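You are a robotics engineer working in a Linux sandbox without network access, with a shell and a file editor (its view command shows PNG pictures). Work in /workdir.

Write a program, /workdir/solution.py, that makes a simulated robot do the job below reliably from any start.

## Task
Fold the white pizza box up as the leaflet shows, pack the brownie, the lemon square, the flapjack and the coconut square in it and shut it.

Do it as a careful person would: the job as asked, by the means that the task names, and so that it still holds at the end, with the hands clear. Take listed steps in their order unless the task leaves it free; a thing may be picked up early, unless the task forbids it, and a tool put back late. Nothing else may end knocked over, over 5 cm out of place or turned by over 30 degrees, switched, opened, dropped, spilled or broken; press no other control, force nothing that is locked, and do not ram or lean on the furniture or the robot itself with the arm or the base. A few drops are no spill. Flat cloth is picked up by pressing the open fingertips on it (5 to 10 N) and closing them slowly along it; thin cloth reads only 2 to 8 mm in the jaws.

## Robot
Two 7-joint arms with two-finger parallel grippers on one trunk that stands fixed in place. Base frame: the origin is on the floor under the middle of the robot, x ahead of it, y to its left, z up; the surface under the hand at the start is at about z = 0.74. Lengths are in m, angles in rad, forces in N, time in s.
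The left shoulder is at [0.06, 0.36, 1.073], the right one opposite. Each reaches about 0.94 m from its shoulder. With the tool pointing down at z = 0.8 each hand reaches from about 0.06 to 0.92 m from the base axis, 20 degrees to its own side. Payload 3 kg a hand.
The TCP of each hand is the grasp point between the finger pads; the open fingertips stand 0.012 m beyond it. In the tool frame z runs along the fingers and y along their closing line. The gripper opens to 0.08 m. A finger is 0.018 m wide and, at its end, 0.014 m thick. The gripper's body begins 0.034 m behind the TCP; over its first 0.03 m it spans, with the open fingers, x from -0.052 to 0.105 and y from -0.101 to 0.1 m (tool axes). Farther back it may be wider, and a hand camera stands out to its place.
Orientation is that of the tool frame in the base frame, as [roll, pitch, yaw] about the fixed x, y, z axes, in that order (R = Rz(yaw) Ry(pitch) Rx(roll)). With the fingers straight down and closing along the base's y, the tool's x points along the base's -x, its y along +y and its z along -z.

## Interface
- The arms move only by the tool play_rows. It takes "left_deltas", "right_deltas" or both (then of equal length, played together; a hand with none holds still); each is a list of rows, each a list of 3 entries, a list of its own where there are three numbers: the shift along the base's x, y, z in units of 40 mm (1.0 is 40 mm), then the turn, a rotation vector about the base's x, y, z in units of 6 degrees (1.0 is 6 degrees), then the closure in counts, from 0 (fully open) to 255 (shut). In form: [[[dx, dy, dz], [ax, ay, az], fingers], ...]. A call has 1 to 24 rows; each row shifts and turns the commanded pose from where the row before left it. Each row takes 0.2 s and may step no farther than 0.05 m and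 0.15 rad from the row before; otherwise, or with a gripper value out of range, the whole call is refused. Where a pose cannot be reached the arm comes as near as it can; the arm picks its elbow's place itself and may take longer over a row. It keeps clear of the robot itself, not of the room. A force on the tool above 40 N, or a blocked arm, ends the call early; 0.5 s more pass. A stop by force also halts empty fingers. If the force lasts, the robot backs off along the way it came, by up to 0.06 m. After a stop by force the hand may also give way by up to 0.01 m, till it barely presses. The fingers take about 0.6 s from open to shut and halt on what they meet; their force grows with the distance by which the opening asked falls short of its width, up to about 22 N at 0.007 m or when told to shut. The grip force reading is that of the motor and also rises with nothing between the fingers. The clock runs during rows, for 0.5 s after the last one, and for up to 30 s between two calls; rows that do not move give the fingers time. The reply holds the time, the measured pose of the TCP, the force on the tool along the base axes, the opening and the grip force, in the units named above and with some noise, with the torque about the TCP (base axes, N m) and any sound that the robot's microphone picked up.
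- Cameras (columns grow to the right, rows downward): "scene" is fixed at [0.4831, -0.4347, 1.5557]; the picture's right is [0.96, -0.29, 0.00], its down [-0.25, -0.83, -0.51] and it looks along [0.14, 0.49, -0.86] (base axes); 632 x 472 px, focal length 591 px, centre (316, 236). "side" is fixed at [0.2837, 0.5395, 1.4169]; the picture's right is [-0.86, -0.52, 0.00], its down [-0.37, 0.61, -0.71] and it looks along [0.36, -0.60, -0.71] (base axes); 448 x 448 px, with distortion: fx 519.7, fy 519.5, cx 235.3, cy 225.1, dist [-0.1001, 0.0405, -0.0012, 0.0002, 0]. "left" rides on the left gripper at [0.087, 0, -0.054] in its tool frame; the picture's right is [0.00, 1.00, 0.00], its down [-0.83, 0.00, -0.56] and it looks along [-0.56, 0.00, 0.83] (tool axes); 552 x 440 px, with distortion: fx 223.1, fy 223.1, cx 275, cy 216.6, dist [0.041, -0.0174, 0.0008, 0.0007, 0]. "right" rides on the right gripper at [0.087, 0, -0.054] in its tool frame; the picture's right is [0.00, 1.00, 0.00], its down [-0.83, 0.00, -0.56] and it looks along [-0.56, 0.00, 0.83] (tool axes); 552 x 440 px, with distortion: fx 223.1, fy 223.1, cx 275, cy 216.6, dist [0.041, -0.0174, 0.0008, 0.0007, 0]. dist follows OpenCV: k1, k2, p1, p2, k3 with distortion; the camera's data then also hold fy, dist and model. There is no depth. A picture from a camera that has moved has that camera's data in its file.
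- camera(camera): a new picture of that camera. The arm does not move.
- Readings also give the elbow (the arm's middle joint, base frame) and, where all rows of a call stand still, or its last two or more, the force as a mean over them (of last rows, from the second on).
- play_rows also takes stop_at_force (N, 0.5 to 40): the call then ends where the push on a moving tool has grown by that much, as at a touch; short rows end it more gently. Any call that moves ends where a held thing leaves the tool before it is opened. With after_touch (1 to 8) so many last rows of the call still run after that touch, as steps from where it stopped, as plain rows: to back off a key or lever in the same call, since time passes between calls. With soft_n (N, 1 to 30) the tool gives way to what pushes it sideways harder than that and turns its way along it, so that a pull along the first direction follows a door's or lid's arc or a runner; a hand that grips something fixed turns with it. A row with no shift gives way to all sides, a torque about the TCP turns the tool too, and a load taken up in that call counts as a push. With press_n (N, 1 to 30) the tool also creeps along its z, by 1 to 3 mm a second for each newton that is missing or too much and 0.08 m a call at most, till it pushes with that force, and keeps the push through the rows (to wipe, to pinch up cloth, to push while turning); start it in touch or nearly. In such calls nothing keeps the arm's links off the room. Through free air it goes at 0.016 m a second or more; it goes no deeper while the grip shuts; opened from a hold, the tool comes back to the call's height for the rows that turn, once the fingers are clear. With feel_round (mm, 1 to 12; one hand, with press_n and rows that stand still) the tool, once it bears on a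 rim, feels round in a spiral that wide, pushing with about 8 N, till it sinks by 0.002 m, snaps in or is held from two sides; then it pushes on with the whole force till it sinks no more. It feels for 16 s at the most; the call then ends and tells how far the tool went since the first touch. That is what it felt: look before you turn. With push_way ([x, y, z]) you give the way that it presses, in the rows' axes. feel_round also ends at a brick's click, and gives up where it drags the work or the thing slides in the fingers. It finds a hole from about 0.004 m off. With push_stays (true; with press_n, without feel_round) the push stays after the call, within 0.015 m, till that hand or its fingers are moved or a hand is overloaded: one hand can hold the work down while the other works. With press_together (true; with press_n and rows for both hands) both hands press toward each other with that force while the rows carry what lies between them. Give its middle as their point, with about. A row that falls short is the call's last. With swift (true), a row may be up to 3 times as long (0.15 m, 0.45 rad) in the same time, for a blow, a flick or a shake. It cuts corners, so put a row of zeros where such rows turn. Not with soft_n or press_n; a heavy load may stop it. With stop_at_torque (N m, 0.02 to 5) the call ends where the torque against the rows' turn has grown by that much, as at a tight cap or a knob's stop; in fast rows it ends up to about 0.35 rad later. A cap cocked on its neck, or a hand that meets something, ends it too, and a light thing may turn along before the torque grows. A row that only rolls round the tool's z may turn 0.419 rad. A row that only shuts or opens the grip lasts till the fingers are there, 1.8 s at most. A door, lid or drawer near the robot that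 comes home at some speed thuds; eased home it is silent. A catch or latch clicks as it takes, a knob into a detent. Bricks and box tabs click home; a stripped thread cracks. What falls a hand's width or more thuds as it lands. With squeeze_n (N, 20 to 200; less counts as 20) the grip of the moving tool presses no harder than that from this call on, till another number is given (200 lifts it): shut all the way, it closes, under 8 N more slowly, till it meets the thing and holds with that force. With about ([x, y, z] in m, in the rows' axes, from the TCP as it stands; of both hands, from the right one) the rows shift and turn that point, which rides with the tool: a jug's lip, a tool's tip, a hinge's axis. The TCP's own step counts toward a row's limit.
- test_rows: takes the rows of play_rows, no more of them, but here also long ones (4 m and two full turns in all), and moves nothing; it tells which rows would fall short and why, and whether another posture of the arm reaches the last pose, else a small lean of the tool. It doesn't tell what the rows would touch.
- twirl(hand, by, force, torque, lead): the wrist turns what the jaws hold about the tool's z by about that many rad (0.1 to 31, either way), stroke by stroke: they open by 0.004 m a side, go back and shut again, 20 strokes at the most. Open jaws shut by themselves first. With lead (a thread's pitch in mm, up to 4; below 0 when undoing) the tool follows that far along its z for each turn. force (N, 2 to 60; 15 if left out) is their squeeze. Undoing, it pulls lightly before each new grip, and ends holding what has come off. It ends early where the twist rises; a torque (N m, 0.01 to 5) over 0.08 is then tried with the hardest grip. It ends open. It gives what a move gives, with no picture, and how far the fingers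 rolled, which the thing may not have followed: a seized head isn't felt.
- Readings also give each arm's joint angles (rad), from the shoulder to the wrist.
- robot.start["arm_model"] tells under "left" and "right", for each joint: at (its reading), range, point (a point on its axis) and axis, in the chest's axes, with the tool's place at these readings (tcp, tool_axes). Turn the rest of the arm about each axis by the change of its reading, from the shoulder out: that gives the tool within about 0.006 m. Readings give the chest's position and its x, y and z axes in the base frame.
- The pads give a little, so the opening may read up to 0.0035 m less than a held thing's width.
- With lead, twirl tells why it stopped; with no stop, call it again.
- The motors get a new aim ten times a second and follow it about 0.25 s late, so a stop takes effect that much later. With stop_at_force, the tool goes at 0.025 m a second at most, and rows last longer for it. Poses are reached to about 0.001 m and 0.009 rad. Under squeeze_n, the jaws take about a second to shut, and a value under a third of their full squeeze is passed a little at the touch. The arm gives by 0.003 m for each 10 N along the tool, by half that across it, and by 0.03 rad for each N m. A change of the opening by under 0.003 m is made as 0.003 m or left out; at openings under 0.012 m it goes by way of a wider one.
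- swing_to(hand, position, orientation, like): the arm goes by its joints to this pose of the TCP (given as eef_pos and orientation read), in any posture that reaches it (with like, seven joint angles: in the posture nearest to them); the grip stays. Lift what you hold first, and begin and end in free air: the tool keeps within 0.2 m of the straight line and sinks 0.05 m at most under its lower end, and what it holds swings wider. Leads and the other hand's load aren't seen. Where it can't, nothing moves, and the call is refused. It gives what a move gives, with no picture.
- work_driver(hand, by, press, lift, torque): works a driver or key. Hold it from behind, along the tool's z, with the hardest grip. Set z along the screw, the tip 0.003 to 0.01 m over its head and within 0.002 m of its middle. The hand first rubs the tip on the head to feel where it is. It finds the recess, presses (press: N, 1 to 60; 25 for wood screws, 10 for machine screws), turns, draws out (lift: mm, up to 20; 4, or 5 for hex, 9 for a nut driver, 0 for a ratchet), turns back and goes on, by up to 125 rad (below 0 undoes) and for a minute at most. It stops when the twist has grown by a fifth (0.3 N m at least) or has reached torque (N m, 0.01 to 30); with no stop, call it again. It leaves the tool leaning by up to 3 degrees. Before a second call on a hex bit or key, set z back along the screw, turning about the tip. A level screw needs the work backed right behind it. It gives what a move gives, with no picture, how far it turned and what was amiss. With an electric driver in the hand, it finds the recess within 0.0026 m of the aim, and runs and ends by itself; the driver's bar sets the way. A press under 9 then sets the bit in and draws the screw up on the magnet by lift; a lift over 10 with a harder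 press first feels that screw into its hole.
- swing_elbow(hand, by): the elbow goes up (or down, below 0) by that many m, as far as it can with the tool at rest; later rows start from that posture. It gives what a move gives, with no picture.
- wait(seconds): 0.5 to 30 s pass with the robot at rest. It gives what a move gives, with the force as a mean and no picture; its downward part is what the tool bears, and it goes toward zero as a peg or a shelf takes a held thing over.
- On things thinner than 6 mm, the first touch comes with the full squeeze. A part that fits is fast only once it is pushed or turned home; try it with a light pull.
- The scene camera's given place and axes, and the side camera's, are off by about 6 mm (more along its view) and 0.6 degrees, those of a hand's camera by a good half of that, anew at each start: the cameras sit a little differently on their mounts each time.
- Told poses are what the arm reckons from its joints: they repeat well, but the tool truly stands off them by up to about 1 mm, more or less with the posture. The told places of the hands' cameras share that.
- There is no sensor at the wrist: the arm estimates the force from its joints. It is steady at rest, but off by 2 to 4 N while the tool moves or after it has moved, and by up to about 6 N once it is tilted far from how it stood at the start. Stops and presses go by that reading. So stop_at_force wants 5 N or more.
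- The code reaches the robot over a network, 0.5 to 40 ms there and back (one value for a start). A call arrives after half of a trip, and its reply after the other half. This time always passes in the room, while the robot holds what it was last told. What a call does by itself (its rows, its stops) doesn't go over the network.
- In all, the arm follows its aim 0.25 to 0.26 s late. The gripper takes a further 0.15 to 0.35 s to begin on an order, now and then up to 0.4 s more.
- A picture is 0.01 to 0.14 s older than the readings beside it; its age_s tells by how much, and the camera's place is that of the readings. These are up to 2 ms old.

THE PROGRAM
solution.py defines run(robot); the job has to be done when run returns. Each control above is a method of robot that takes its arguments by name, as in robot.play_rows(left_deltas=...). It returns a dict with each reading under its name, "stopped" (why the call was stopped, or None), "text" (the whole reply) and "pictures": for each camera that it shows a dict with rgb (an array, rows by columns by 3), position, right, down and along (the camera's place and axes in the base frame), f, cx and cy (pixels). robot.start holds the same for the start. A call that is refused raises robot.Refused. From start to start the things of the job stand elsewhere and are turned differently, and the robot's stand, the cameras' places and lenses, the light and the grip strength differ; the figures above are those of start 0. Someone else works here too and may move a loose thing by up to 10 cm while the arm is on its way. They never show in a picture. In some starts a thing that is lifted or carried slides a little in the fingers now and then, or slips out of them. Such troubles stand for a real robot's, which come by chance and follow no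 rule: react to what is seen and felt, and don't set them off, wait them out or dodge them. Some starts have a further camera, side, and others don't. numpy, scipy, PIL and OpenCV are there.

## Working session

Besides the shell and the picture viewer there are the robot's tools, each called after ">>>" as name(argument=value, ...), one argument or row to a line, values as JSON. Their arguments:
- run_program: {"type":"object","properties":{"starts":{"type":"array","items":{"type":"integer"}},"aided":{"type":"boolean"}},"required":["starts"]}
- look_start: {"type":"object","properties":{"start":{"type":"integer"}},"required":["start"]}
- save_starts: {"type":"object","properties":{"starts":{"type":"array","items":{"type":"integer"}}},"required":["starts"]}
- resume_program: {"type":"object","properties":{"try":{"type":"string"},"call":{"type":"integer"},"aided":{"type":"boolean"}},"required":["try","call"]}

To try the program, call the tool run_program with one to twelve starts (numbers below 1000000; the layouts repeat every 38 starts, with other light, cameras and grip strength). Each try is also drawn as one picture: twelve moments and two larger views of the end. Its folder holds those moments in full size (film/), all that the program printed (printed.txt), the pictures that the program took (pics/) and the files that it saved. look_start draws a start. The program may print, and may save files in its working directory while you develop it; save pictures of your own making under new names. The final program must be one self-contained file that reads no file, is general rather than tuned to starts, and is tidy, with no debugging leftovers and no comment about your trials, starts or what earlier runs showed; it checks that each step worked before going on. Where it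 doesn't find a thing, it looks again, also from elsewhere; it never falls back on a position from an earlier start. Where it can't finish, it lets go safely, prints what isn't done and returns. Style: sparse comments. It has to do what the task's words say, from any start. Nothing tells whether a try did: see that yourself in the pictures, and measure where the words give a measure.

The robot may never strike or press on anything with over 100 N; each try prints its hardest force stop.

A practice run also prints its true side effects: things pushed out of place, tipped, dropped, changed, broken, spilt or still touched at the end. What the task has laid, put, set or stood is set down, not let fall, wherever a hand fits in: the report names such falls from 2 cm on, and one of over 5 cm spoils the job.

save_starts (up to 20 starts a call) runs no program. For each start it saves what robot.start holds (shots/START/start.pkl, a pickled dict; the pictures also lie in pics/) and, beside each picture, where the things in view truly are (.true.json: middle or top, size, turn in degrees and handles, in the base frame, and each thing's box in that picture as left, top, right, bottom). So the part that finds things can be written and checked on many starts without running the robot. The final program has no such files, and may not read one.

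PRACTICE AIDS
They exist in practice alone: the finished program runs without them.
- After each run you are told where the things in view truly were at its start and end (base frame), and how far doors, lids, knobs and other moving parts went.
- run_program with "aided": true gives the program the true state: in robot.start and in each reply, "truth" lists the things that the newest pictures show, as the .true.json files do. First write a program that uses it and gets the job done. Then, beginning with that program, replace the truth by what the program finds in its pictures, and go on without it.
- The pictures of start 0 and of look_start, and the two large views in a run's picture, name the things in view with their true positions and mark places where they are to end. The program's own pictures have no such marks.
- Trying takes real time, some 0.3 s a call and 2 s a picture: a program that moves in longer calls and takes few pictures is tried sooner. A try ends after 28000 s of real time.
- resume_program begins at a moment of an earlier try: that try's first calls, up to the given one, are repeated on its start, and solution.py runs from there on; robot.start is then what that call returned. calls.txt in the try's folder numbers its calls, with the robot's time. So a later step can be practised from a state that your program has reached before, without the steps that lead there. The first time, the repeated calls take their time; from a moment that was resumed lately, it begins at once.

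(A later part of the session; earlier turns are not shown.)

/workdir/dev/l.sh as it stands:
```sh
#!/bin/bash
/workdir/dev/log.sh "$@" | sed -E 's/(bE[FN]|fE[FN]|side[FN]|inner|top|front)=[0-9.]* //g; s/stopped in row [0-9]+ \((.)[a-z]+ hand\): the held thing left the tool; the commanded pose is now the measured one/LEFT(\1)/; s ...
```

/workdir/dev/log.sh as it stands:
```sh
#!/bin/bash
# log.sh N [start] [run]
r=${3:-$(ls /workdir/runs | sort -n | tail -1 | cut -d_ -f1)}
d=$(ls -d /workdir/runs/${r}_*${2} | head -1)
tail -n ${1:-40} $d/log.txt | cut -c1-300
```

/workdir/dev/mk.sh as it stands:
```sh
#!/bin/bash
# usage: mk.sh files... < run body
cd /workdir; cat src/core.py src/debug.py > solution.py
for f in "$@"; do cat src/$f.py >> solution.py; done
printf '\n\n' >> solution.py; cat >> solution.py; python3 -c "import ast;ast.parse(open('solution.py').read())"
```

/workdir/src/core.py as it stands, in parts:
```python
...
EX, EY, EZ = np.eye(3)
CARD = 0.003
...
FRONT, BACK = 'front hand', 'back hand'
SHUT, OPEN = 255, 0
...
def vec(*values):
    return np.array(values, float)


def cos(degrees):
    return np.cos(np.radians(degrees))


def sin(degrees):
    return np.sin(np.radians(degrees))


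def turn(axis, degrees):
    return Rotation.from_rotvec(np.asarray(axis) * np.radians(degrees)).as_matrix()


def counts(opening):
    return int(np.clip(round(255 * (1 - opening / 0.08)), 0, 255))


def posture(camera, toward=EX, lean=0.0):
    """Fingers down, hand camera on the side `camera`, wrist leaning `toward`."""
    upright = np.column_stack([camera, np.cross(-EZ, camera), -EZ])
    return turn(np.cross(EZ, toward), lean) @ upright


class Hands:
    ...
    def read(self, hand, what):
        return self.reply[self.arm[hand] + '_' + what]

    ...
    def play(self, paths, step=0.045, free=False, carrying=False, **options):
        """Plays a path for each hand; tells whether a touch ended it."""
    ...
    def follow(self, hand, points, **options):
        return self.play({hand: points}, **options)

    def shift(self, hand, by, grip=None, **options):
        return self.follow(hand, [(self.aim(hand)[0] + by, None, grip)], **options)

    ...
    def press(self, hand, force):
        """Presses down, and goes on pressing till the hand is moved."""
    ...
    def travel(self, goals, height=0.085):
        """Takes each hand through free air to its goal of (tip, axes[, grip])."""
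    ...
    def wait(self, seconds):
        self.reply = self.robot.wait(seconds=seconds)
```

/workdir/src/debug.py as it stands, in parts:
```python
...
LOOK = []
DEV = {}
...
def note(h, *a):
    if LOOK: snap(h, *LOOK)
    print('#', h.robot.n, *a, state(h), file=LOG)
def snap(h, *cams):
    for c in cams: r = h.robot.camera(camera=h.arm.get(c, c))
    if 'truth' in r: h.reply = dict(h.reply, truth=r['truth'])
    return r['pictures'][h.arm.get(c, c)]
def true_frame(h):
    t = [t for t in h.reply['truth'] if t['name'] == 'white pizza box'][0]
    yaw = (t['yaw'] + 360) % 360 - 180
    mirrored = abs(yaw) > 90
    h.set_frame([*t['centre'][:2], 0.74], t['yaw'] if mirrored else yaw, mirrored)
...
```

>>> resume_program(
  try="036_start29",
  call=155,
  aided=true,
)

```text
start 29: the program ran to its end; ended at 274 s after 61 calls; force stops 1, the hardest at 40 N; side effects: bake box lid is still touched; bake box flap is still touched; picture: runs/041_start29/film.png
truly, at the start (base frame, m): white pizza box middle [0.607, 0.027, 0.741], turned 179.0 degrees; brownie middle [0.798, 0.124, 0.759], turned -93.0 degrees; white pizza box inside top [0.607, 0.026, 0.743], turned 179.0 degrees; lemon square middle [0.795, 0.042, 0.759], turned -90.0 degrees; flapjack middle [0.793, -0.04, 0.759], turned -95.0 degrees; coconut square middle [0.79, -0.121, 0.759], turned -91.0 degrees; white pizza box lid middle [0.602, -0.189, 0.741], turned to 0.0 degrees (shut 90.0, open 0.0); blue lolly stick middle [0.563, 0.377, 0.797], turned -90.0 degrees; white pizza box lid flap middle [0.6, -0.29, 0.741], turned to 0.0 degrees (shut 90.0, open 0.0); purple lolly stick middle [0.638, 0.377, 0.797], turned -90.0 degrees; white pizza box left lid wing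 middle [0.698, -0.194, 0.741], turned to 0.0 degrees (shut 90.0, open 0.0); white pizza box right lid wing middle [0.506, -0.19, 0.741], turned to 0.0 degrees (shut 90.0, open 0.0); green lolly stick middle [0.713, 0.377, 0.797], turned -90.0 degrees; white pizza box back wall middle [0.604, -0.083, 0.741], turned to -0.0 degrees (shut 90.0, open 0.0); orange lolly stick middle [0.563, 0.453, 0.797], turned -90.0 degrees; yellow lolly stick middle [0.638, 0.453, 0.797], turned -90.0 degrees
truly, at the end (base frame, m): white pizza box middle [0.608, 0.059, 0.741], turned 177.0 degrees; brownie middle [0.798, 0.124, 0.759], turned -93.0 degrees; white pizza box inside top [0.608, 0.057, 0.743], turned 177.0 degrees; lemon square middle [0.795, 0.042, 0.759], turned -90.0 degrees; flapjack middle [0.793, -0.04, 0.759], turned -95.0 degrees; coconut square middle [0.79, -0.121, 0.759], turned -91.0 degrees; white pizza box wall top middle [0.612, 0.142, 0.79], turned to 80.6 degrees (shut 90.0, open 0.0); white pizza box inner wall middle [0.611, 0.139, 0.767], turned to 98.5 degrees (shut 90.0, open 0.0); white pizza box front wall middle [0.612, 0.146, 0.766], turned to 89.5 degrees (shut 90.0, open 0.0); white pizza box back wall middle [0.604, -0.029, 0.766], turned to 87.4 degrees (shut 90.0, open 0.0); white pizza box lid flap middle [0.611, 0.133, 0.847], turned to 62.6 degrees (shut 90.0, open 0.0); white pizza box left back ear middle [0.659, -0.027, 0.766], turned to 89.4 degrees (shut 90.0, open 0.0); white pizza box right back ear middle [0.549, -0.022, 0.766], turned to 89.4 degrees (shut 90.0, open 0.0); white pizza box lid middle [0.607, 0.044, 0.824], turned to 67.5 degrees (shut 90.0, open 0.0); white pizza box left lid wing middle [0.683, 0.051, 0.809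], turned to 94.2 degrees (shut 90.0, open 0.0); white pizza box right lid wing middle [0.53, 0.058, 0.809], turned to 89.0 degrees (shut 90.0, open 0.0)
truly, parts that move: white pizza box lid turns from 90 (shut) to 0 (open) degrees: 0 at the start, -1.3 to 74.5 on the way, 67.5 at the end; white pizza box lid flap turns from 90 (shut) to 0 (open) degrees: 0 at the start, 0 to 109.6 on the way, 62.6 at the end; white pizza box left lid wing turns from 90 (shut) to 0 (open) degrees: 0 at the start, 0 to 170.9 on the way, 94.2 at the end; white pizza box right lid wing turns from 90 (shut) to 0 (open) degrees: 0 at the start, 0 to 168 on the way, 89 at the end; white pizza box back wall turns from 90 (shut) to 0 (open) degrees: -0 at the start, -0.2 to 91.2 on the way, 87.4 at the end; white pizza box right side turns from 90 (shut) to 0 (open) degrees: 88.7 at the start, 88.5 to 88.7 on the way, 88.5 at the end; white pizza box right back ear turns from 90 (shut) to 0 (open) degrees: 90.6 at the start, 89.2 to 108.6 on the way, 89.4 at the end; white pizza box wall top turns from 90 (shut) to 0 (open) degrees: 79.2 at the start, 78.5 to 80.6 on the way, 80.6 at the end
<run_path>.Trouble: stopped in row 2 (left hand): the force on the tool passed its limit at 40 N (the readings are from after the stop); the commanded pose is now the measured one
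```

```bash
cd /workdir && cat > dev/n.sh <<'EOF'
#!/bin/bash
/workdir/dev/l.sh "$@" | awk '/^#/||/Trouble/{print;next}{sub(/ box\[.*/,"");sub(/ (flap|wing.|lid|back)=.*/,"");print}'
EOF
chmod +x dev/n.sh; dev/n.sh 200 | grep -E '^#|tuck|Trouble' | grep -v -E 'pressed box.*=17|rest box' ; python3 dev/last.py - 4 -9,-8,-7,-6,-4,-3,-2,-1 - 380
```

```text
# 9 flap box[-1 1 2] 177 t0 flap=59 wingN=17 wingF=17 
# 27 ALL FOLDED box[0 1 1] 177 t0 flap=59 wingN=93 wingF=94 
# 36 raised box[ 1 -2 4] 177 t2 wingN=90 lid=4 flap=59 wingF=94 
# 42 upright box[ 0 -9 60] 177 t42 lid=2 back=39 wingN=89 wingF=94 
# 45 half shut box[ 1 -2 1] 177 t0 back=91 flap=59 lid=62 
46 266s tuck_flap F[ 0.6 118.9 68.7] e[ 0.6 0. -10.5] F[-0.9 -1.3 -2.3] o59.8 (b z10.0 F[0 0 3])
# 47 free box[0 2 1] 177 t0 back=91 flap=46 lid=68 
48 267s tuck_flap B[ -0.1 -98.9 10.5] e[-0.1 -0.6 0.3] F[ 2.1 -0.7 1.4] o60.0 (f z68.7 F[-1 -1 -2])
# 49 lower box[0 3 1] 177 t0 back=91 flap=46 lid=72 
50 269s tuck_flap F[ 0.1 77.9 65.3] e[ 0.1 1. -10.9] F[-0.1 3.6 -3.4] o59.8 (b z13.6 F[-1 -3 7])
# 51 pushed box[0 4 1] 177 t0 back=91 flap=100 lid=65 wingF=94 wingN=89 
52 270s tuck_flap B[ 1.7 -101.2 15.5] e[ 1.7 -0.1 4.3] F[-3. -3.2 9.6] o60.0 F[ 0. 77.7 57.5] e[ 0. 0.8 -10.7] F[ 0.1 2.5 -4.4] o59.8
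# 53 tuck 8 box[0 5 1] 177 t0 back=91 flap=103 lid=68 wingF=94 wingN=89 
54 271s tuck_flap B[ 1.8 -103.1 17.3] e[1.8 0.1 5.3] F[-1.4 -2.1 11.4] o60.0 F[-0.1 75.8 54.1] e[-0.1 -2.1 -6.1] F[-0.2 -3.5 10.2] o59.8
# 55 tuck 11 box[0 5 1] 177 t0 back=91 flap=106 lid=69 wingF=94 wingN=89 
56 272s tuck_flap B[ 1.7 -105. 19.5] e[1.7 0.2 6.6] F[-2.7 -2.5 15. ] o60.0 F[-0. 75.6 53.5] e[-0. -4.3 -0.7] F[-1.4 -6. 24.5] o59.8
# 57 tuck 14 box[0 5 1] 177 t0 back=91 flap=107 lid=69 wingF=94 wingN=89 
58 273s tuck_flap B[ 2.4 -104.5 22.6] e[2.4 2.6 8.7] F[-1. -0.6 15.5] o60.0 F[ 0.3 82.8 53.6] e[ 0.3 -6.1 -0.7] F[ 0. -10.1 23.9] o59.8
# 59 tuck 17 box[ 0 12 1] 177 t0 back=85 flap=100 lid=74 wingF=94 wingN=89 
60 274s tuck_flap B[ 2.5 -103.6 24. ] e[0. 0. 0.] F[1.5 0.4 1.9] o60.0 F[-0.4 95.8 53.5] e[0. 0. 0.] F[ 0.5 -1.2 -1.2] o59.8 stopped in row 2 (left hand): the force on the tool passed its limit at 40 N (the readings are 
[('548', 'run'), ('523', 'tuck_flap'), ('143', 'play')] <run_path>.Trouble: stopped in row 2 (left hand): the force on the tool passed its limit at 40 N (the readings are from after the stop); the commanded pose is now t
# 61 end box[ 1 26 1] 177 t0 back=88 flap=63 lid=68 wingF=94 wingN=89 
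```

```bash
cd /workdir && grep -n "ALL FOLDED" runs/041_start29/log.txt | cut -c1-60; cat > src/shut.py <<'EOF'


def behind(y, z, lean):
    """The pose that has the front corners of the back hand's fingertips at (y, z)."""
    return vec(0, y, z) - 0.009 * vec(0, cos(lean), sin(lean)), posture(-EY, -EY, lean), counts(0.06)


def before(y, z, lean):
    """The pose that has the inner corners of the front hand's fingertips at (y, z)."""
    return vec(0, y, z) + 0.009 * vec(0, cos(lean), -sin(lean)), posture(EY, EY, lean), counts(0.06)


def astride(lean):
    """The back hand's pose with its fingers on the box's back corner and its body over the lid."""
    along, ahead = vec(0, sin(lean), cos(lean)), vec(0, cos(lean), -sin(lean))
    return vec(0, -0.0865, 0.0505) - 0.041 * along - 0.009 * ahead, posture(-EY, EY, lean)


def under_lid(angle, radius=0.194):
    return behind(-0.0867 - radius * cos(angle), radius * sin(angle), np.interp(angle, [8, 19, 50], [25, 40, 50]))


DOWN_THE_LID = [(-0.084, 0.15, 50), (-0.085, 0.11, 48), (-0.087, 0.075, 42), (-0.087, 0.055, 38), (-0.0865, 0.042, 35)]


def stand_lid(hands, first):
    """Gets behind the lid, which rests above the angle `first`, and pushes the back wall upright."""
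    hands.travel({BACK: under_lid(first, 0.245)}, height=0.23)
    hands.follow(BACK, [under_lid(first + 1, 0.205)] + [under_lid(angle) for angle in np.linspace(first + 6, 90, (96 - first) // 7)])
    note(hands, 'upright')
    hands.follow(BACK, [behind(*place) for place in DOWN_THE_LID], step=0.015)
    note(hands, 'back wall')


def raise_lid(hands, top=65):
    """Breaks the back crease in, so that the lid stays half raised."""
    hinge, wing, wall = vec(0, -0.0867, CARD / 2), vec(-0.0755, -0.24, 0.026), vec(0.0822, 0.02, 0.03)
    hands.travel({BACK: (wing, posture(-EY), counts(0.03)), FRONT: (wall, posture(EY, EY, 15), counts(0.03))})
    hands.play({BACK: [(wing, None, SHUT)], FRONT: [(wall, None, SHUT)]})
    hands.shift(FRONT, -0.004 * EZ)

    def pose(angle):
        return hinge + turn(-EX, angle) @ (wing - hinge), turn(-EX, angle * 0.4) @ posture(-EY)

    hands.follow(BACK, [pose(angle) for angle in np.linspace(0, top, 12)] + [pose(top)] * 4)
    note(hands, 'raised')
    hands.follow(BACK, [pose(angle) for angle in np.linspace(top, 33, 4)] + [(*pose(33), counts(0.03))])
    hands.shift(BACK, vec(0, 0.01, 0.06))
    stand_lid(hands, 7)
    hands.wait(1.0)
    hands.follow(BACK, [behind(*place) for place in DOWN_THE_LID[::-1]] + [under_lid(angle) for angle in (85, 70, 55, 40)]
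                 + [under_lid(33), under_lid(30, 0.25)], step=0.03)
    hands.follow(FRONT, [(wall, None, counts(0.04))])
    hands.shift(FRONT, 0.06 * EZ, free=True)
    note(hands, 'half raised')


def shut_lid(hands):
    hands.travel({FRONT: before(0.0836, 0.063, 40)}, height=0.1)
    hands.shift(FRONT, -0.010 * EZ)
    hands.shift(FRONT, -0.002 * EZ - 0.002 * EY)
    hands.press(FRONT, 20)
    stand_lid(hands, 30)
    hands.follow(BACK, [behind(-0.0865, 0.042, 0), behind(-0.0865, 0.024, 0)], step=0.006)
    note(hands, 'half shut')
    hands.follow(FRONT, [before(0.09, 0.064, 40), before(0.13, 0.08, 30), before(0.15, 0.09, 8)], step=0.01, free=True)
    note(hands, 'free')
    hands.follow(BACK, [astride(0), astride(5)], step=0.005)
    note(hands, 'lower')
    hands.follow(FRONT, [before(0.12, 0.075, 8)], free=True)
    hands.follow(FRONT, [before(0.10, 0.073, 8), before(0.0735, 0.067, 8), before(0.0735, 0.057, 8)], step=0.006)
    note(hands, 'pushed')
    for lean, y in ((11, 0.0735), (17, 0.0735), (22, 0.077), (22, 0.095)):
        hands.play({BACK: [astride(lean)] * 3, FRONT: [before(y, 0.057, 8)] * 3})
        note(hands, 'tuck', lean)
    hands.follow(FRONT, [before(0.095, 0.08, 15), before(0.05, 0.08, 15), before(0.05, 0.06, 15)], step=0.01)
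    note(hands, 'on top')
    hands.press(FRONT, 15)
    note(hands, 'pressed')
    hands.follow(BACK, [(astride(20)[0] + vec(0, -0.015, 0.015), astride(10)[1]), (vec(0, -0.17, 0.1), posture(-EY))], step=0.01)
    note(hands, 'back off')
    hands.shift(FRONT, 0.05 * EZ, step=0.005, free=True)
    note(hands, 'front off')
EOF
dev/mk.sh fold lid shut <<'EOF'
@guarded
def run(h):
    LOOK.append('side'); note(h, 'ALL FOLDED'); true_frame(h)
    raise_lid(h)
    true_frame(h)
    shut_lid(h)
    h.travel({FRONT:(vec(0,.2,.2),posture(EY))})
    note(h); h.wait(10); note(h); snap(h,FRONT,'scene')
EOF
```

```text
29:# 27 ALL FOLDED box[0 1 1] 177 t0 top=79 front=90 inner=1
```

>>> resume_program(
  try="041_start29",
  call=182,
  aided=true,
)

```text
start 29: the program ran to its end; ended at 314 s after 61 calls; force stops 0; side effects: none; picture: runs/042_start29/film.png
truly, at the start (base frame, m): white pizza box middle [0.607, 0.027, 0.741], turned 179.0 degrees; brownie middle [0.798, 0.124, 0.759], turned -93.0 degrees; white pizza box inside top [0.607, 0.026, 0.743], turned 179.0 degrees; lemon square middle [0.795, 0.042, 0.759], turned -90.0 degrees; flapjack middle [0.793, -0.04, 0.759], turned -95.0 degrees; coconut square middle [0.79, -0.121, 0.759], turned -91.0 degrees; white pizza box lid middle [0.602, -0.189, 0.741], turned to 0.0 degrees (shut 90.0, open 0.0); blue lolly stick middle [0.563, 0.377, 0.797], turned -90.0 degrees; white pizza box lid flap middle [0.6, -0.29, 0.741], turned to 0.0 degrees (shut 90.0, open 0.0); purple lolly stick middle [0.638, 0.377, 0.797], turned -90.0 degrees; white pizza box left lid wing middle [0.698, -0.194, 0.741], turned to 0.0 degrees (shut 90.0, open 0.0); white pizza box right lid wing middle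 [0.506, -0.19, 0.741], turned to 0.0 degrees (shut 90.0, open 0.0); green lolly stick middle [0.713, 0.377, 0.797], turned -90.0 degrees; white pizza box back wall middle [0.604, -0.083, 0.741], turned to -0.0 degrees (shut 90.0, open 0.0); orange lolly stick middle [0.563, 0.453, 0.797], turned -90.0 degrees; yellow lolly stick middle [0.638, 0.453, 0.797], turned -90.0 degrees
truly, at the end (base frame, m): white pizza box middle [0.606, 0.06, 0.741], turned 176.0 degrees; brownie middle [0.798, 0.124, 0.759], turned -93.0 degrees; white pizza box inside top [0.605, 0.058, 0.743], turned 176.0 degrees; lemon square middle [0.795, 0.042, 0.759], turned -90.0 degrees; flapjack middle [0.793, -0.04, 0.759], turned -95.0 degrees; coconut square middle [0.79, -0.121, 0.759], turned -91.0 degrees; white pizza box lid middle [0.599, -0.041, 0.858], turned to 52.7 degrees (shut 90.0, open 0.0); white pizza box back wall middle [0.599, -0.042, 0.76], turned to 49.4 degrees (shut 90.0, open 0.0); white pizza box left lid wing middle [0.676, -0.027, 0.857], turned to 94.2 degrees (shut 90.0, open 0.0); white pizza box right lid wing middle [0.523, -0.017, 0.857], turned to 89.1 degrees (shut 90.0, open 0.0); white pizza box left back ear middle [0.655, -0.028, 0.766], turned to 88.7 degrees (shut 90.0, open 0.0); white pizza box right back ear middle [0.545, -0.02, 0.766], turned to 88.4 degrees (shut 90.0, open 0.0); white pizza box lid flap middle [0.6, -0.02, 0.957], turned to -3.1 degrees (shut 90.0, open 0.0); white pizza box wall top middle [0.611, 0.143, 0.79], turned to 78.8 degrees (shut 90.0, open 0.0); white pizza box front wall middle [0.611, 0.146, 0.766], turned to 89.5 degrees (shut 90.0, open 0.0); purple lolly stick middle [0.639, 0.38, 0.797], turned -90.0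 degrees
truly, parts that move: white pizza box lid turns from 90 (shut) to 0 (open) degrees: 0 at the start, -1.2 to 90.7 on the way, 52.7 at the end; white pizza box lid flap turns from 90 (shut) to 0 (open) degrees: 0 at the start, -45.8 to 109.6 on the way, -3.1 at the end; white pizza box left lid wing turns from 90 (shut) to 0 (open) degrees: 0 at the start, 0 to 170.9 on the way, 94.2 at the end; white pizza box right lid wing turns from 90 (shut) to 0 (open) degrees: 0 at the start, 0 to 168 on the way, 89.1 at the end; white pizza box back wall turns from 90 (shut) to 0 (open) degrees: -0 at the start, -0.2 to 90.7 on the way, 49.4 at the end; white pizza box right side turns from 90 (shut) to 0 (open) degrees: 88.7 at the start, 88.5 to 89.1 on the way, 88.7 at the end; white pizza box right back ear turns from 90 (shut) to 0 (open) degrees: 90.6 at the start, 88.4 to 96.2 on the way, 88.4 at the end; white pizza box wall top turns from 90 (shut) to 0 (open) degrees: 79.2 at the start, 78.8 to 79.2 on the way, 78.8 at the end
```

```bash
cd /workdir && dev/n.sh 200 | grep -E '^#|shut_lid|Trouble'  ; python3 dev/last.py - 4 2,4,-13,-12,-10,-8,-3,-1 - 380
```

```text
# 1 ALL FOLDED box[0 0 1] 177 t0 flap=59 wingN=93 wingF=94 
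# 7 raised box[1 3 5] 175 t2 wingN=87 flap=59 
# 12 upright box[1 0 1] 177 t0 flap=59 lid=9 wingN=89 wingF=94 
# 14 back wall box[2 1 2] 177 t0 back=90 lid=2 wingN=89 
# 19 half raised box[1 0 1] 177 t0 flap=59 wingN=89 wingF=94 
20 267s shut_lid F[ 0.1 90.5 58.3] e[0. 0. 0.5] F[-0.3 -0.5 -0.3] o59.8 (b z117.8 F[ 0 2 -1])
21 267s shut_lid F[ 0.5 91. 47.9] e[0.5 0.5 0.1] F[-0.6 -0.3 1.3] o59.8 (b z117.7 F[-1 3 -1])
22 268s shut_lid F[ 0.7 89. 47.8] e[0.7 0.5 2. ] F[-0.7 0.8 6.2] o59.8 (b z117.8 F[-1 3 -1])
23 269s press/shut_lid F[ 0.5 90.1 46.5] e[2.5 0.9 0.8] F[-0.3 1.2 18.1] o59.8 (b z117.6 F[-1 3 -1])
24 271s stand_lid/shut_lid B[ -1. -305. 115.3] e[-0. 0. 0.] F[-1.2 2.1 -1. ] o59.8 (f z46.0 F[ 1 2 21])
25 272s stand_lid/shut_lid B[ 0.1 -305.1 116.5] e[0.1 0.1 0.1] F[-1.3 1.2 -1.8] o59.8 (f z46.0 F[ 1 2 20])
26 275s stand_lid/shut_lid B[ 0.6 -93.1 186. ] e[ 0.6 -0.7 -1.2] F[-0.6 2.1 -2.1] o59.8 (f z45.4 F[ 2 2 20])
# 27 upright box[ 0 -2 2] 177 t0 flap=59 lid=6 wingF=94 wingN=89 back=86 
28 278s stand_lid/shut_lid B[ 1.8 -96.1 45. ] e[ 1.8 -2.3 8.2] F[-5.1 -3.4 18.4] o59.6 (f z45.2 F[ 0 1 19])
# 29 back wall box[ 0 -2 1] 177 t0 back=91 lid=2 wingF=94 wingN=89 
30 280s shut_lid B[ 2.8 -98.3 26.1] e[ 2.8 -2.8 2.1] F[-1.1 -6.4 8.6] o60.0 (f z44.9 F[-2 3 20])
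# 31 half shut box[ 0 -1 1] 177 t0 back=91 flap=59 lid=52 wingF=94 
32 283s shut_lid F[ -0.4 158.6 91.1] e[-0. -0. 0.] F[-0. 0.1 -0.4] o59.8 (b z23.4 F[ 1 -1 3])
# 33 free box[-1 3 1] 177 t0 back=91 flap=59 lid=53 wingF=94 
34 284s shut_lid B[ 1.4 -100.2 10.9] e[ 1.4 -1.2 0.5] F[1. 0.5 2. ] o59.8 (f z91.1 F[-1 0 0])
# 35 lower box[-1 5 1] 177 t0 back=91 flap=59 lid=72 wingF=94 
36 285s shut_lid F[ 0.7 129.9 73.6] e[ 0.3 0.5 -0.1] F[ 0.3 -0.4 -0.1] o59.8 (b z10.7 F[-1 1 2])
37 288s shut_lid F[ 0.9 85. 58.2] e[0.9 2.6 2.5] F[0.2 6.8 6.3] o59.8 (b z9.2 F[-1 -5 1])
# 38 pushed box[-1 1 1] 177 t0 back=89 flap=32 lid=87 wingF=94 wingN=89 
39 289s shut_lid B[ 1.3 -106.3 10.8] e[ 1.3 -3.1 -1.2] F[-0.9 -6.8 3.1] o59.8 F[ 0.6 85. 57.7] e[0.6 2.6 2. ] F[-0.2 6.3 3.9] o59.8
# 40 tuck 11 box[-2 0 1] 177 t0 back=90 flap=31 lid=87 wingF=94 wingN=89 
41 290s shut_lid B[ 1.5 -109.7 13.4] e[ 1.5 -2.6 -0.5] F[-1.4 -7.1 3.5] o60.0 F[ 0.6 84.7 57.5] e[0.6 2.3 1.8] F[0.7 6.4 4.7] o59.8
# 42 tuck 17 box[-2 0 1] 177 t0 back=90 flap=30 lid=87 wingF=94 wingN=89 
43 291s shut_lid B[ 2.2 -111. 18.7] e[ 2.2 -0.8 2.9] F[-0.6 -5.3 5.6] o59.8 F[ 0.5 85.7 56.8] e[ 0.5 -0.2 1.1] F[0.7 0.4 4.6] o59.8
# 44 tuck 22 box[-1 0 1] 177 t0 back=91 flap=28 lid=87 wingF=94 wingN=89 
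45 293s shut_lid B[ 2. -109.3 18.8] e[2. 0.9 3. ] F[-0.3 -2.7 5.7] o59.8 F[ -0.7 103.4 55.4] e[-0.7 -0.5 -0.3] F[-0.6 -1.5 -0.9] o59.8
# 46 tuck 22 box[-2 2 1] 177 t0 flap=31 back=91 lid=86 wingF=94 
47 295s shut_lid F[-0.1 58.8 59.1] e[-0.1 0.1 1.4] F[-1.3 1.3 3.6] o59.8 (b z18.5 F[ 0 -1 5])
# 48 on top box[-2 2 1] 177 t0 back=91 flap=22 lid=87 wingF=94 wingN=89 
49 296s press/shut_lid F[-0.1 58.3 56.8] e[ 1.6 -1.1 -0.9] F[-1. -2. 12.] o59.8 (b z18.3 F[ 1 -2 5])
# 50 pressed box[-2 2 1] 177 t0 back=90 flap=1 lid=88 wingF=94 wingN=89 
51 299s shut_lid B[ 0.4 -169.8 99. ] e[ 0.4 0.2 -1. ] F[-0.3 1.5 -1.6] o59.8 (f z52.7 F[ 0 -3 14])
# 52 back off box[-2 2 1] 177 t0 flap=-46 lid=91 wingF=94 wingN=89 back=89 
53 302s shut_lid F[-2.1 58.8 96. ] e[ 0. 0. -0.] F[-0.9 -0. -1.5] o59.8 (b z98.9 F[-1 1 -1])
# 54 front off box[-3 5 1] 177 t0 flap=-6 lid=78 wingF=94 wingN=89 back=86 
# 56 box[-2 27 1] 176 t0 lid=53 back=49 wingF=94 wingN=89 flap=-3 
# 58 box[-2 27 1] 176 t0 lid=53 back=49 wingF=94 wingN=89 flap=-3 
# 61 end box[-2 27 1] 176 t0 lid=53 back=49 wingF=94 wingN=89 flap=-3 
```

```bash
cd /workdir && python3 - <<'EOF'
s=open('/workdir/src/shut.py').read()
s=s.replace("[(-0.084, 0.15, 50), (-0.085, 0.11, 48), (-0.087, 0.075, 42), (-0.087, 0.055, 38), (-0.0865, 0.042, 35)]","[(-0.084, 0.15, 50), (-0.086, 0.115, 42), (-0.101, 0.095, 25), (-0.101, 0.036, 25)]")
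s=s.replace("[behind(-0.0865, 0.042, 0), behind(-0.0865, 0.024, 0)]","[behind(-0.0865, 0.036, 20), behind(-0.0865, 0.036, 0), behind(-0.0865, 0.024, 0)]")
s=s.replace("[astride(0), astride(5)]","[astride(0)]")
s=s.replace("before(0.12, 0.075, 8)","before(0.125, 0.068, 8)").replace("[before(0.10, 0.073, 8), before(0.0735, 0.067, 8), before(0.0735, 0.057, 8)], step=0.006)","[before(0.10, 0.068, 8), before(0.087, 0.062, 8)], step=0.006)\n    note(hands, 'touched')\n    hands.follow(FRONT, [before(0.0735, 0.057, 8)], step=0.005)")
open('/workdir/src/shut.py','w').write(s)
EOF
dev/mk.sh fold lid shut <<'EOF'
@guarded
def run(h):
    LOOK.append('side'); true_frame(h)
    shut_lid(h)
    h.travel({FRONT:(vec(0,.2,.2),posture(EY))})
    note(h); h.wait(10); note(h); snap(h,FRONT,'scene')
EOF
```

```text
(no output)
```

>>> resume_program(
  try="042_start29",
  call=201,
  aided=true,
)

```text
start 29: the program ran to its end; ended at 296 s after 32 calls; force stops 0; side effects: bake box lid is still touched; picture: runs/043_start29/film.png
truly, at the start (base frame, m): white pizza box middle [0.607, 0.027, 0.741], turned 179.0 degrees; brownie middle [0.798, 0.124, 0.759], turned -93.0 degrees; white pizza box inside top [0.607, 0.026, 0.743], turned 179.0 degrees; lemon square middle [0.795, 0.042, 0.759], turned -90.0 degrees; flapjack middle [0.793, -0.04, 0.759], turned -95.0 degrees; coconut square middle [0.79, -0.121, 0.759], turned -91.0 degrees; white pizza box lid middle [0.602, -0.189, 0.741], turned to 0.0 degrees (shut 90.0, open 0.0); blue lolly stick middle [0.563, 0.377, 0.797], turned -90.0 degrees; white pizza box lid flap middle [0.6, -0.29, 0.741], turned to 0.0 degrees (shut 90.0, open 0.0); purple lolly stick middle [0.638, 0.377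, 0.797], turned -90.0 degrees; white pizza box left lid wing middle [0.698, -0.194, 0.741], turned to 0.0 degrees (shut 90.0, open 0.0); white pizza box right lid wing middle [0.506, -0.19, 0.741], turned to 0.0 degrees (shut 90.0, open 0.0); green lolly stick middle [0.713, 0.377, 0.797], turned -90.0 degrees; white pizza box back wall middle [0.604, -0.083, 0.741], turned to -0.0 degrees (shut 90.0, open 0.0); orange lolly stick middle [0.563, 0.453, 0.797], turned -90.0 degrees; yellow lolly stick middle [0.638, 0.453, 0.797], turned -90.0 degrees
truly, at the end (base frame, m): white pizza box middle [0.607, 0.037, 0.741], turned 177.0 degrees; brownie middle [0.798, 0.124, 0.759], turned -93.0 degrees; white pizza box inside top [0.607, 0.036, 0.743], turned 177.0 degrees; lemon square middle [0.795, 0.042, 0.759], turned -90.0 degrees; flapjack middle [0.793, -0.04, 0.759], turned -95.0 degrees; coconut square middle [0.79, -0.121, 0.759], turned -91.0 degrees; white pizza box back wall middle [0.603, -0.049, 0.766], turned to 89.3 degrees (shut 90.0, open 0.0); white pizza box wall top middle [0.612, 0.121, 0.79], turned to 78.9 degrees (shut 90.0, open 0.0); white pizza box inner wall middle [0.612, 0.117, 0.767], turned to 100.1 degrees (shut 90.0, open 0.0); white pizza box lid flap middle [0.611, 0.113, 0.763], turned to 87.0 degrees (shut 90.0, open 0.0); white pizza box front wall middle [0.612, 0.124, 0.766], turned to 89.5 degrees (shut 90.0, open 0.0); white pizza box left back ear middle [0.658, -0.047, 0.766], turned to 92.8 degrees (shut 90.0, open 0.0); white pizza box right back ear middle [0.549, -0.042, 0.766], turned to 92.6 degrees (shut 90.0, open 0.0); white pizza box lid middle [0.607, 0.032, 0.786], turned to 93.1 degrees (shut 90.0, open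 0.0); white pizza box right lid wing middle [0.53, 0.038, 0.767], turned to 89.1 degrees (shut 90.0, open 0.0); white pizza box left lid wing middle [0.683, 0.03, 0.767], turned to 94.0 degrees (shut 90.0, open 0.0)
truly, parts that move: white pizza box lid turns from 90 (shut) to 0 (open) degrees: 0 at the start, -1.2 to 93.1 on the way, 93.1 at the end; white pizza box lid flap turns from 90 (shut) to 0 (open) degrees: 0 at the start, 0 to 109.9 on the way, 87 at the end; white pizza box left lid wing turns from 90 (shut) to 0 (open) degrees: 0 at the start, 0 to 94.4 on the way, 94 at the end; white pizza box right lid wing turns from 90 (shut) to 0 (open) degrees: 0 at the start, 0 to 93 on the way, 89.1 at the end; white pizza box back wall turns from 90 (shut) to 0 (open) degrees: -0 at the start, -0 to 90.7 on the way, 89.3 at the end; white pizza box wall top turns from 90 (shut) to 0 (open) degrees: 79.2 at the start, 78.9 to 79.2 on the way, 78.9 at the end; white pizza box front wall turns from 90 (shut) to 0 (open) degrees: 89.5 at the start, 89.5 to 90.2 on the way, 89.5 at the end; white pizza box inner wall turns from 90 (shut) to 0 (open) degrees: 99.8 at the start, 99.8 to 100.1 on the way, 100.1 at the end
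<run_path>.Trouble: the front hand finds nothing firm to press on
```

```bash
cd /workdir && dev/n.sh 200 | sed -E 's/wing.=[0-9]* //g' | grep -E '^#|shut_lid|Trouble' | tail -n +8 ; python3 dev/last.py - 4 -13,-11,-3,-1 - 380
```

```text
8 278s stand_lid/shut_lid B[ 0.2 -110.1 31. ] e[ 0.2 -0.9 -1.2] F[-1. 0.3 -0.9] o59.8 (f z45.6 F[ 0 4 19])
# 9 back wall box[ 0 -2 1] 177 t0 back=88 lid=6 
10 280s shut_lid B[ 2. -98.2 27.1] e[ 2. -2.7 3.1] F[-2.6 -4.6 5.3] o59.8 (f z45.5 F[ 3 2 20])
# 11 half shut box[ 0 -1 1] 177 t0 back=91 lid=51 flap=59 
12 282s shut_lid F[ -0.1 158.8 90.8] e[-0. -0. 0.] F[-0.9 -0.3 -0.1] o59.8 (b z23.7 F[ 0 -1 1])
# 13 free box[0 4 1] 177 t0 back=91 lid=52 flap=59 
14 284s shut_lid B[ 0.6 -96.3 10. ] e[ 0.6 -0.8 0.5] F[0.7 1.5 3. ] o59.8 (f z90.5 F[-1 -1 1])
# 15 lower box[0 4 1] 177 t0 back=91 flap=59 lid=67 
16 284s shut_lid F[ 0. 133.1 65.9] e[ 0. -0.4 -0.4] F[ 0. -0.9 -1.8] o59.8 (b z9.5 F[0 2 2])
17 286s shut_lid F[-0.1 96.2 60.6] e[-0.1 0.3 -0.1] F[-1.7 0. 0. ] o59.8 (b z10.1 F[0 0 2])
# 18 touched box[0 5 1] 177 t0 back=90 flap=83 lid=66 
19 288s shut_lid F[-0.1 83. 55.4] e[-0.1 0.6 -0.3] F[ 0.8 1.1 -1.2] o59.8 (b z10.2 F[0 0 2])
# 20 pushed box[0 5 1] 177 t0 back=90 flap=104 lid=66 
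21 289s shut_lid B[ 2.6 -103.6 16.4] e[ 2.6 -0.4 4.4] F[-3.7 -3.7 11.9] o59.8 F[-0. 83.7 54.9] e[-0. 1.3 -0.8] F[-0.2 3. -2.8] o59.8
# 22 tuck 11 box[1 5 1] 177 t0 back=91 flap=107 lid=69 
23 290s shut_lid B[ 3. -107.8 18.8] e[ 3. -0.7 4.9] F[-0.1 -3.5 12.9] o59.8 F[-0. 83.6 54.7] e[-0. 1.2 -1. ] F[-0.7 3. -1.9] o59.8
# 24 tuck 17 box[1 5 1] 177 t0 flap=110 back=90 lid=76 
25 291s shut_lid B[ 2.4 -112.1 18.4] e[ 2.4 -1.9 2.5] F[ 1.3 -0.9 3.4] o59.8 F[ 0. 88.8 56.1] e[0. 2.9 0.4] F[0.5 2.5 0.9] o59.8
# 26 tuck 22 box[1 5 1] 177 t0 back=87 flap=89 lid=90 
27 292s shut_lid B[ 1.9 -111.7 17.7] e[ 1.9 -1.5 1.9] F[1.1 0.3 4.3] o59.8 F[ 0. 104. 55.5] e[ 0. 0.1 -0.2] F[-0.5 -2.2 -1.2] o59.8
# 28 tuck 22 box[1 5 1] 177 t0 back=88 flap=88 lid=91 
29 295s shut_lid F[-0.1 58.9 57.5] e[-0.1 0.2 -0.2] F[-1.9 -0.4 -0.3] o59.8 (b z17.0 F[0 0 4])
# 30 on top box[1 5 1] 177 t0 back=89 flap=88 lid=92 
31 296s press/shut_lid F[-1.7 59. 46.8] e[ 0.5 -0.6 -10.9] F[-2.7 -0.5 15.4] o59.6 (b z16.3 F[0 0 4])
[('548', 'run'), ('537', 'shut_lid'), ('185', 'press')] <run_path>.Trouble: the front hand finds nothing firm to press on
# 32 end box[0 4 1] 177 t0 back=89 flap=87 lid=93 
```

View /workdir/pics/v.png

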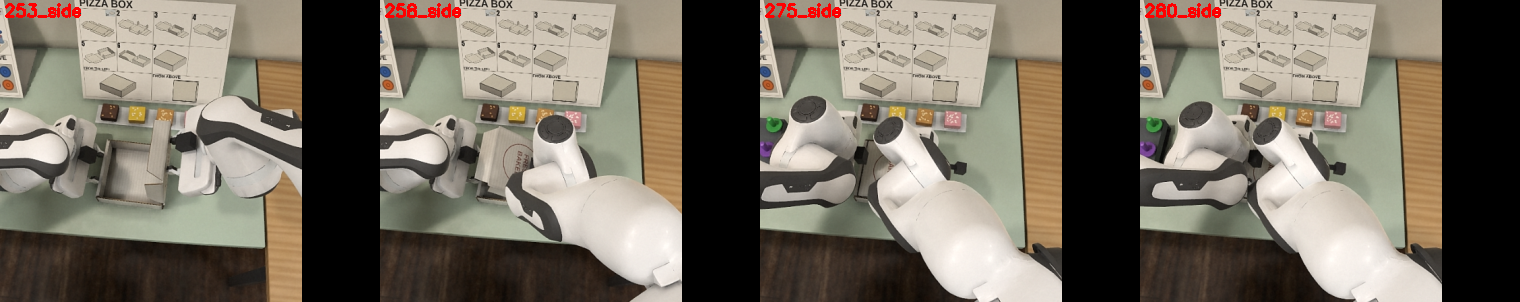

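```bash
cd /workdir && dev/mk.sh fold lid shut <<'EOF'
@guarded
def run(h):
    DEV['digits']=1
    LOOK.append('side'); true_frame(h)
    h.follow(BACK, [(astride(20)[0] + vec(0, -0.015, 0.015), astride(10)[1]), (vec(0, -0.17, 0.1), posture(-EY))], step=0.01)
    note(h, 'back off')
    h.shift(FRONT, 0.05 * EZ, step=0.005, free=True)
    note(h, 'front off')
    h.travel({FRONT:(vec(0,.2,.2),posture(EY)), BACK:(vec(0,-.3,.2),posture(-EY))})
    for k in range(3): note(h); h.wait(10)
    note(h); snap(h,FRONT,'scene')
EOF
```

```text
(no output)
```

>>> resume_program(
  try="043_start29",
  call=233,
  aided=true,
)

```text
start 29: the program ran to its end; ended at 336 s after 16 calls; force stops 0; side effects: none; picture: runs/044_start29/film.png
truly, at the start (base frame, m): white pizza box middle [0.607, 0.027, 0.741], turned 179.0 degrees; brownie middle [0.798, 0.124, 0.759], turned -93.0 degrees; white pizza box inside top [0.607, 0.026, 0.743], turned 179.0 degrees; lemon square middle [0.795, 0.042, 0.759], turned -90.0 degrees; flapjack middle [0.793, -0.04, 0.759], turned -95.0 degrees; coconut square middle [0.79, -0.121, 0.759], turned -91.0 degrees; white pizza box lid middle [0.602, -0.189, 0.741], turned to 0.0 degrees (shut 90.0, open 0.0); blue lolly stick middle [0.563, 0.377, 0.797], turned -90.0 degrees; white pizza box lid flap middle [0.6, -0.29, 0.741], turned to 0.0 degrees (shut 90.0, open 0.0); purple lolly stick middle [0.638, 0.377, 0.797], turned -90.0 degrees; white pizza box left lid wing middle [0.698, -0.194, 0.741], turned to 0.0 degrees (shut 90.0, open 0.0); white pizza box right lid wing middle [0.506, -0.19, 0.741], turned to 0.0 degrees (shut 90.0, open 0.0); green lolly stick middle [0.713, 0.377, 0.797], turned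 -90.0 degrees; white pizza box back wall middle [0.604, -0.083, 0.741], turned to -0.0 degrees (shut 90.0, open 0.0); orange lolly stick middle [0.563, 0.453, 0.797], turned -90.0 degrees; yellow lolly stick middle [0.638, 0.453, 0.797], turned -90.0 degrees
truly, at the end (base frame, m): brownie middle [0.798, 0.124, 0.759], turned -93.0 degrees; white pizza box inside top [0.607, 0.036, 0.743], turned 177.0 degrees; lemon square middle [0.795, 0.042, 0.759], turned -90.0 degrees; flapjack middle [0.793, -0.04, 0.759], turned -95.0 degrees; coconut square middle [0.79, -0.121, 0.759], turned -91.0 degrees; white pizza box wall top middle [0.611, 0.121, 0.79], turned to 78.8 degrees (shut 90.0, open 0.0); purple lolly stick middle [0.639, 0.38, 0.797], turned -90.0 degrees; blue lolly stick middle [0.564, 0.379, 0.797], turned -90.0 degrees; white pizza box front wall middle [0.611, 0.125, 0.766], turned to 89.5 degrees (shut 90.0, open 0.0); white pizza box inner wall middle [0.611, 0.118, 0.767], turned to 100.2 degrees (shut 90.0, open 0.0); green lolly stick middle [0.713, 0.379, 0.797], turned -90.0 degrees; stick holder middle [0.639, 0.418, 0.769], turned -90.0 degrees; white pizza box lid middle [0.607, 0.031, 0.786], turned to 94.3 degrees (shut 90.0, open 0.0); red lolly stick middle [0.714, 0.455, 0.797], turned -90.0 degrees; white pizza box back wall middle [0.603, -0.049, 0.766], turned to 88.0 degrees (shut 90.0, open 0.0); white pizza box left side middle [0.688, 0.034, 0.766], turned to 89.6 degrees (shut 90.0, open 0.0)
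truly, parts that move: white pizza box lid turns from 90 (shut) to 0 (open) degrees: 0 at the start, -0.3 to 94.3 on the way, 94.3 at the end; white pizza box lid flap turns from 90 (shut) to 0 (open) degrees: 0 at the start, 0 to 109.9 on the way, 85.5 at the end; white pizza box left lid wing turns from 90 (shut) to 0 (open) degrees: 0 at the start, 0 to 94.3 on the way, 94 at the end; white pizza box right lid wing turns from 90 (shut) to 0 (open) degrees: 0 at the start, 0 to 89.1 on the way, 89.1 at the end; white pizza box back wall turns from 90 (shut) to 0 (open) degrees: -0 at the start, -0 to 90.7 on the way, 88 at the end; white pizza box left side turns from 90 (shut) to 0 (open) degrees: 88.7 at the start, 88.6 to 89.6 on the way, 89.6 at the end; white pizza box left front ear turns from 90 (shut) to 0 (open) degrees: 89.6 at the start, 89.6 to 90.6 on the way, 89.6 at the end; white pizza box wall top turns from 90 (shut) to 0 (open) degrees: 79.1 at the start, 78.8 to 79.1 on the way, 78.8 at the end
```

```bash
cd /workdir && dev/n.sh 200 | grep -E '^#|Trouble' ; python3 dev/last.py - 3 -3,-2,-1 - 450
```

```text
# 2 back off box[0 0 1] 177 t0 flap=86.1 lid=93.8 wingN=89.1 wingF=94.0 
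# 4 front off box[0 1 1] 177 t0 flap=85.5 lid=94.3 back=88.0 wingN=89.1 wingF=94.0 
# 7 box[0 1 1] 177 t0 flap=85.5 lid=94.3 
# 9 box[0 1 1] 177 t0 flap=85.5 lid=94.3 
# 11 box[0 1 1] 177 t0 flap=85.5 lid=94.3 
# 13 box[0 1 1] 177 t0 flap=85.5 lid=94.3 
# 16 end flap=85.5 lid=94.3 back=88.0 
```

View /workdir/pics/v.png

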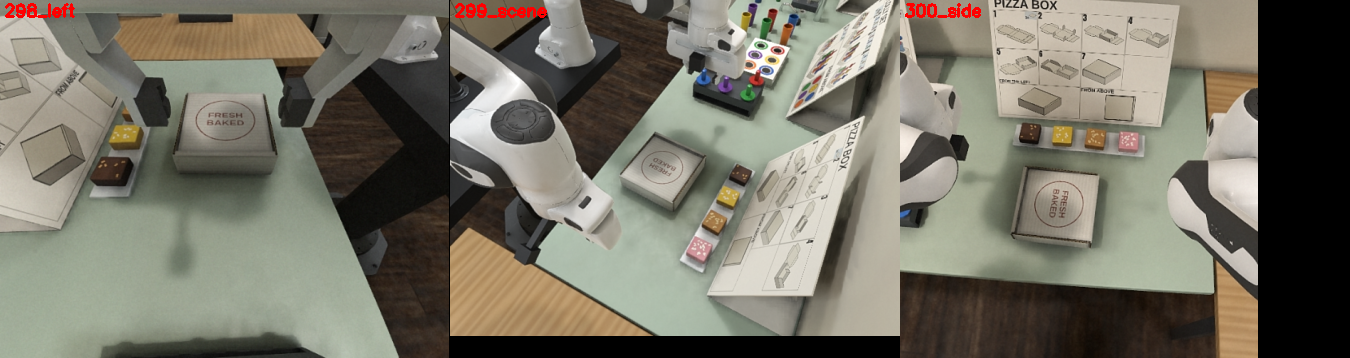

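```bash
cd /workdir
python3 - <<'EOF'
import json,glob,numpy as np
names=['brownie','lemon square','flapjack','coconut square']
sz=set()
for s in range(38):
    T={}
    for f in glob.glob(f'shots/{s}/pics/*.true.json'):
        for t in json.load(open(f))['things']: T[t['name']]=t
    c=[T[n] for n in names if n in T]
    for t in c: sz.add((t['name'],tuple(t['size'])))
    P=np.array([t['centre'][:2] for t in c])
    dl=np.hypot(P[:,0]-.06,P[:,1]-.36); dr=np.hypot(P[:,0]-.06,P[:,1]+.36)
    yl=min([t['centre'][1] for n,t in T.items() if 'lolly' in n] or [9])
    b=T['white pizza box']
    print(s,'x%.3f y%.3f'%tuple(P.mean(0)),'yl-y %.3f'%(yl-P[:,1].mean()),'d',np.round(np.minimum(dl,dr),2),''.join('LR'[int(a>b_)] for a,b_ in zip(dl,dr)),'box %.2f %.2f %d'%(P[:,0].mean()-b['centre'][0],yl-b['centre'][1],b['yaw']))
print(sz)
EOF
```

```text
0 x0.801 y0.000 yl-y 0.327 d [0.78 0.81 0.81 0.78] LLRR box 0.20 0.25 169
1 x0.836 y-0.076 yl-y 0.303 d [0.84 0.84 0.81 0.79] LRRR box 0.19 0.22 -174
2 x0.888 y0.005 yl-y 0.322 d [0.87 0.89 0.89 0.85] LLRR box 0.20 0.31 -168
3 x0.826 y-0.183 yl-y 9.183 d [0.81 0.79 0.78 0.78] RRRR box 0.20 9.18 172
4 x0.843 y-0.071 yl-y 0.398 d [0.84 0.85 0.82 0.8 ] LRRR box 0.21 0.23 148
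5 x0.820 y-0.007 yl-y 0.334 d [0.78 0.82 0.83 0.81] LLRR box 0.18 0.39 -177
6 x0.835 y-0.090 yl-y 0.417 d [0.83 0.83 0.81 0.8 ] LRRR box 0.19 0.35 -167
7 x0.790 y0.019 yl-y 0.308 d [0.77 0.79 0.8  0.77] LLRR box 0.21 0.27 -175
8 x0.840 y-0.043 yl-y 0.370 d [0.83 0.86 0.83 0.8 ] LRRR box 0.17 0.30 170
9 x0.793 y-0.101 yl-y 0.328 d [0.81 0.79 0.76 0.75] LRRR box 0.20 0.38 157
10 x0.850 y0.047 yl-y 0.330 d [0.81 0.84 0.87 0.84] LLLR box 0.23 0.31 -173
11 x0.792 y-0.003 yl-y 0.329 d [0.77 0.8  0.8  0.77] LLRR box 0.18 0.35 2
12 x0.836 y-0.084 yl-y 0.362 d [0.84 0.84 0.81 0.79] LRRR box 0.17 0.23 174
13 x0.801 y0.000 yl-y 0.327 d [0.78 0.81 0.81 0.78] LLRR box 0.19 0.24 177
14 x0.790 y0.138 yl-y 0.239 d [0.8  0.77 0.75 0.74] LLLL box 0.17 0.40 168
15 x0.795 y-0.002 yl-y 0.329 d [0.77 0.8  0.8  0.77] LLRR box 0.23 0.30 154
16 x0.790 y0.030 yl-y 0.347 d [0.77 0.79 0.81 0.77] LLRR box 0.18 0.32 167
17 x0.835 y-0.126 yl-y 0.403 d [0.85 0.82 0.8  0.78] RRRR box 0.19 0.22 -173
18 x0.776 y-0.010 yl-y 0.337 d [0.75 0.78 0.78 0.76] LLRR box 0.23 0.29 -176
19 x0.844 y-0.046 yl-y 0.323 d [0.83 0.86 0.83 0.81] LRRR box 0.22 0.35 157
20 x0.848 y0.056 yl-y 0.321 d [0.81 0.83 0.86 0.84] LLLR box 0.20 0.42 164
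21 x0.756 y-0.201 yl-y 0.428 d [0.76 0.73 0.7  0.69] RRRR box 0.20 0.24 177
22 x0.846 y0.024 yl-y 0.353 d [0.82 0.84 0.86 0.83] LLRR box 0.18 0.30 180
23 x0.786 y0.038 yl-y 0.339 d [0.75 0.78 0.81 0.77] LLRR box 0.21 0.35 159
24 x0.790 y-0.112 yl-y 0.339 d [0.81 0.78 0.76 0.74] LRRR box 0.20 0.30 170
25 x0.806 y-0.061 yl-y 0.288 d [0.79 0.81 0.8  0.79] LRRR box 0.19 0.30 -167
26 x0.789 y-0.025 yl-y 0.303 d [0.78 0.81 0.78 0.75] LLRR box 0.20 0.37 172
27 x0.790 y0.003 yl-y 0.324 d [0.77 0.8  0.8  0.77] LLRR box 0.19 0.33 168
28 x0.788 y-0.009 yl-y 0.336 d [0.77 0.8  0.79 0.76] LLRR box 0.19 0.34 -6
29 x0.794 y0.001 yl-y 0.376 d [0.77 0.8  0.8  0.77] LLRR box 0.19 0.35 179
30 x0.784 y-0.005 yl-y 0.332 d [0.76 0.79 0.79 0.76] LLRR box 0.19 0.36 -173
31 x0.837 y0.011 yl-y 0.316 d [0.81 0.84 0.84 0.82] LLRR box 0.22 0.25 158
32 x0.792 y0.158 yl-y 0.219 d [0.73 0.75 0.77 0.8 ] LLLL box 0.21 0.41 163
33 x0.794 y0.012 yl-y 0.315 d [0.76 0.79 0.81 0.78] LLRR box 0.19 0.39 175
34 x0.772 y0.207 yl-y 0.220 d [0.7  0.72 0.74 0.77] LLLL box 0.20 0.33 177
35 x0.789 y0.126 yl-y 0.301 d [0.74 0.76 0.78 0.81] LLLL box 0.22 0.30 169
36 x0.766 y0.001 yl-y 0.326 d [0.75 0.78 0.77 0.74] LLRR box 0.17 0.35 -178
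37 x0.789 y-0.003 yl-y 0.330 d [0.77 0.8  0.79 0.76] LLRR box 0.23 0.32 -172
{('brownie', (0.048, 0.048, 0.022)), ('lemon square', (0.048, 0.048, 0.022)), ('coconut square', (0.048, 0.048, 0.022)), ('flapjack', (0.048, 0.048, 0.022))}
```

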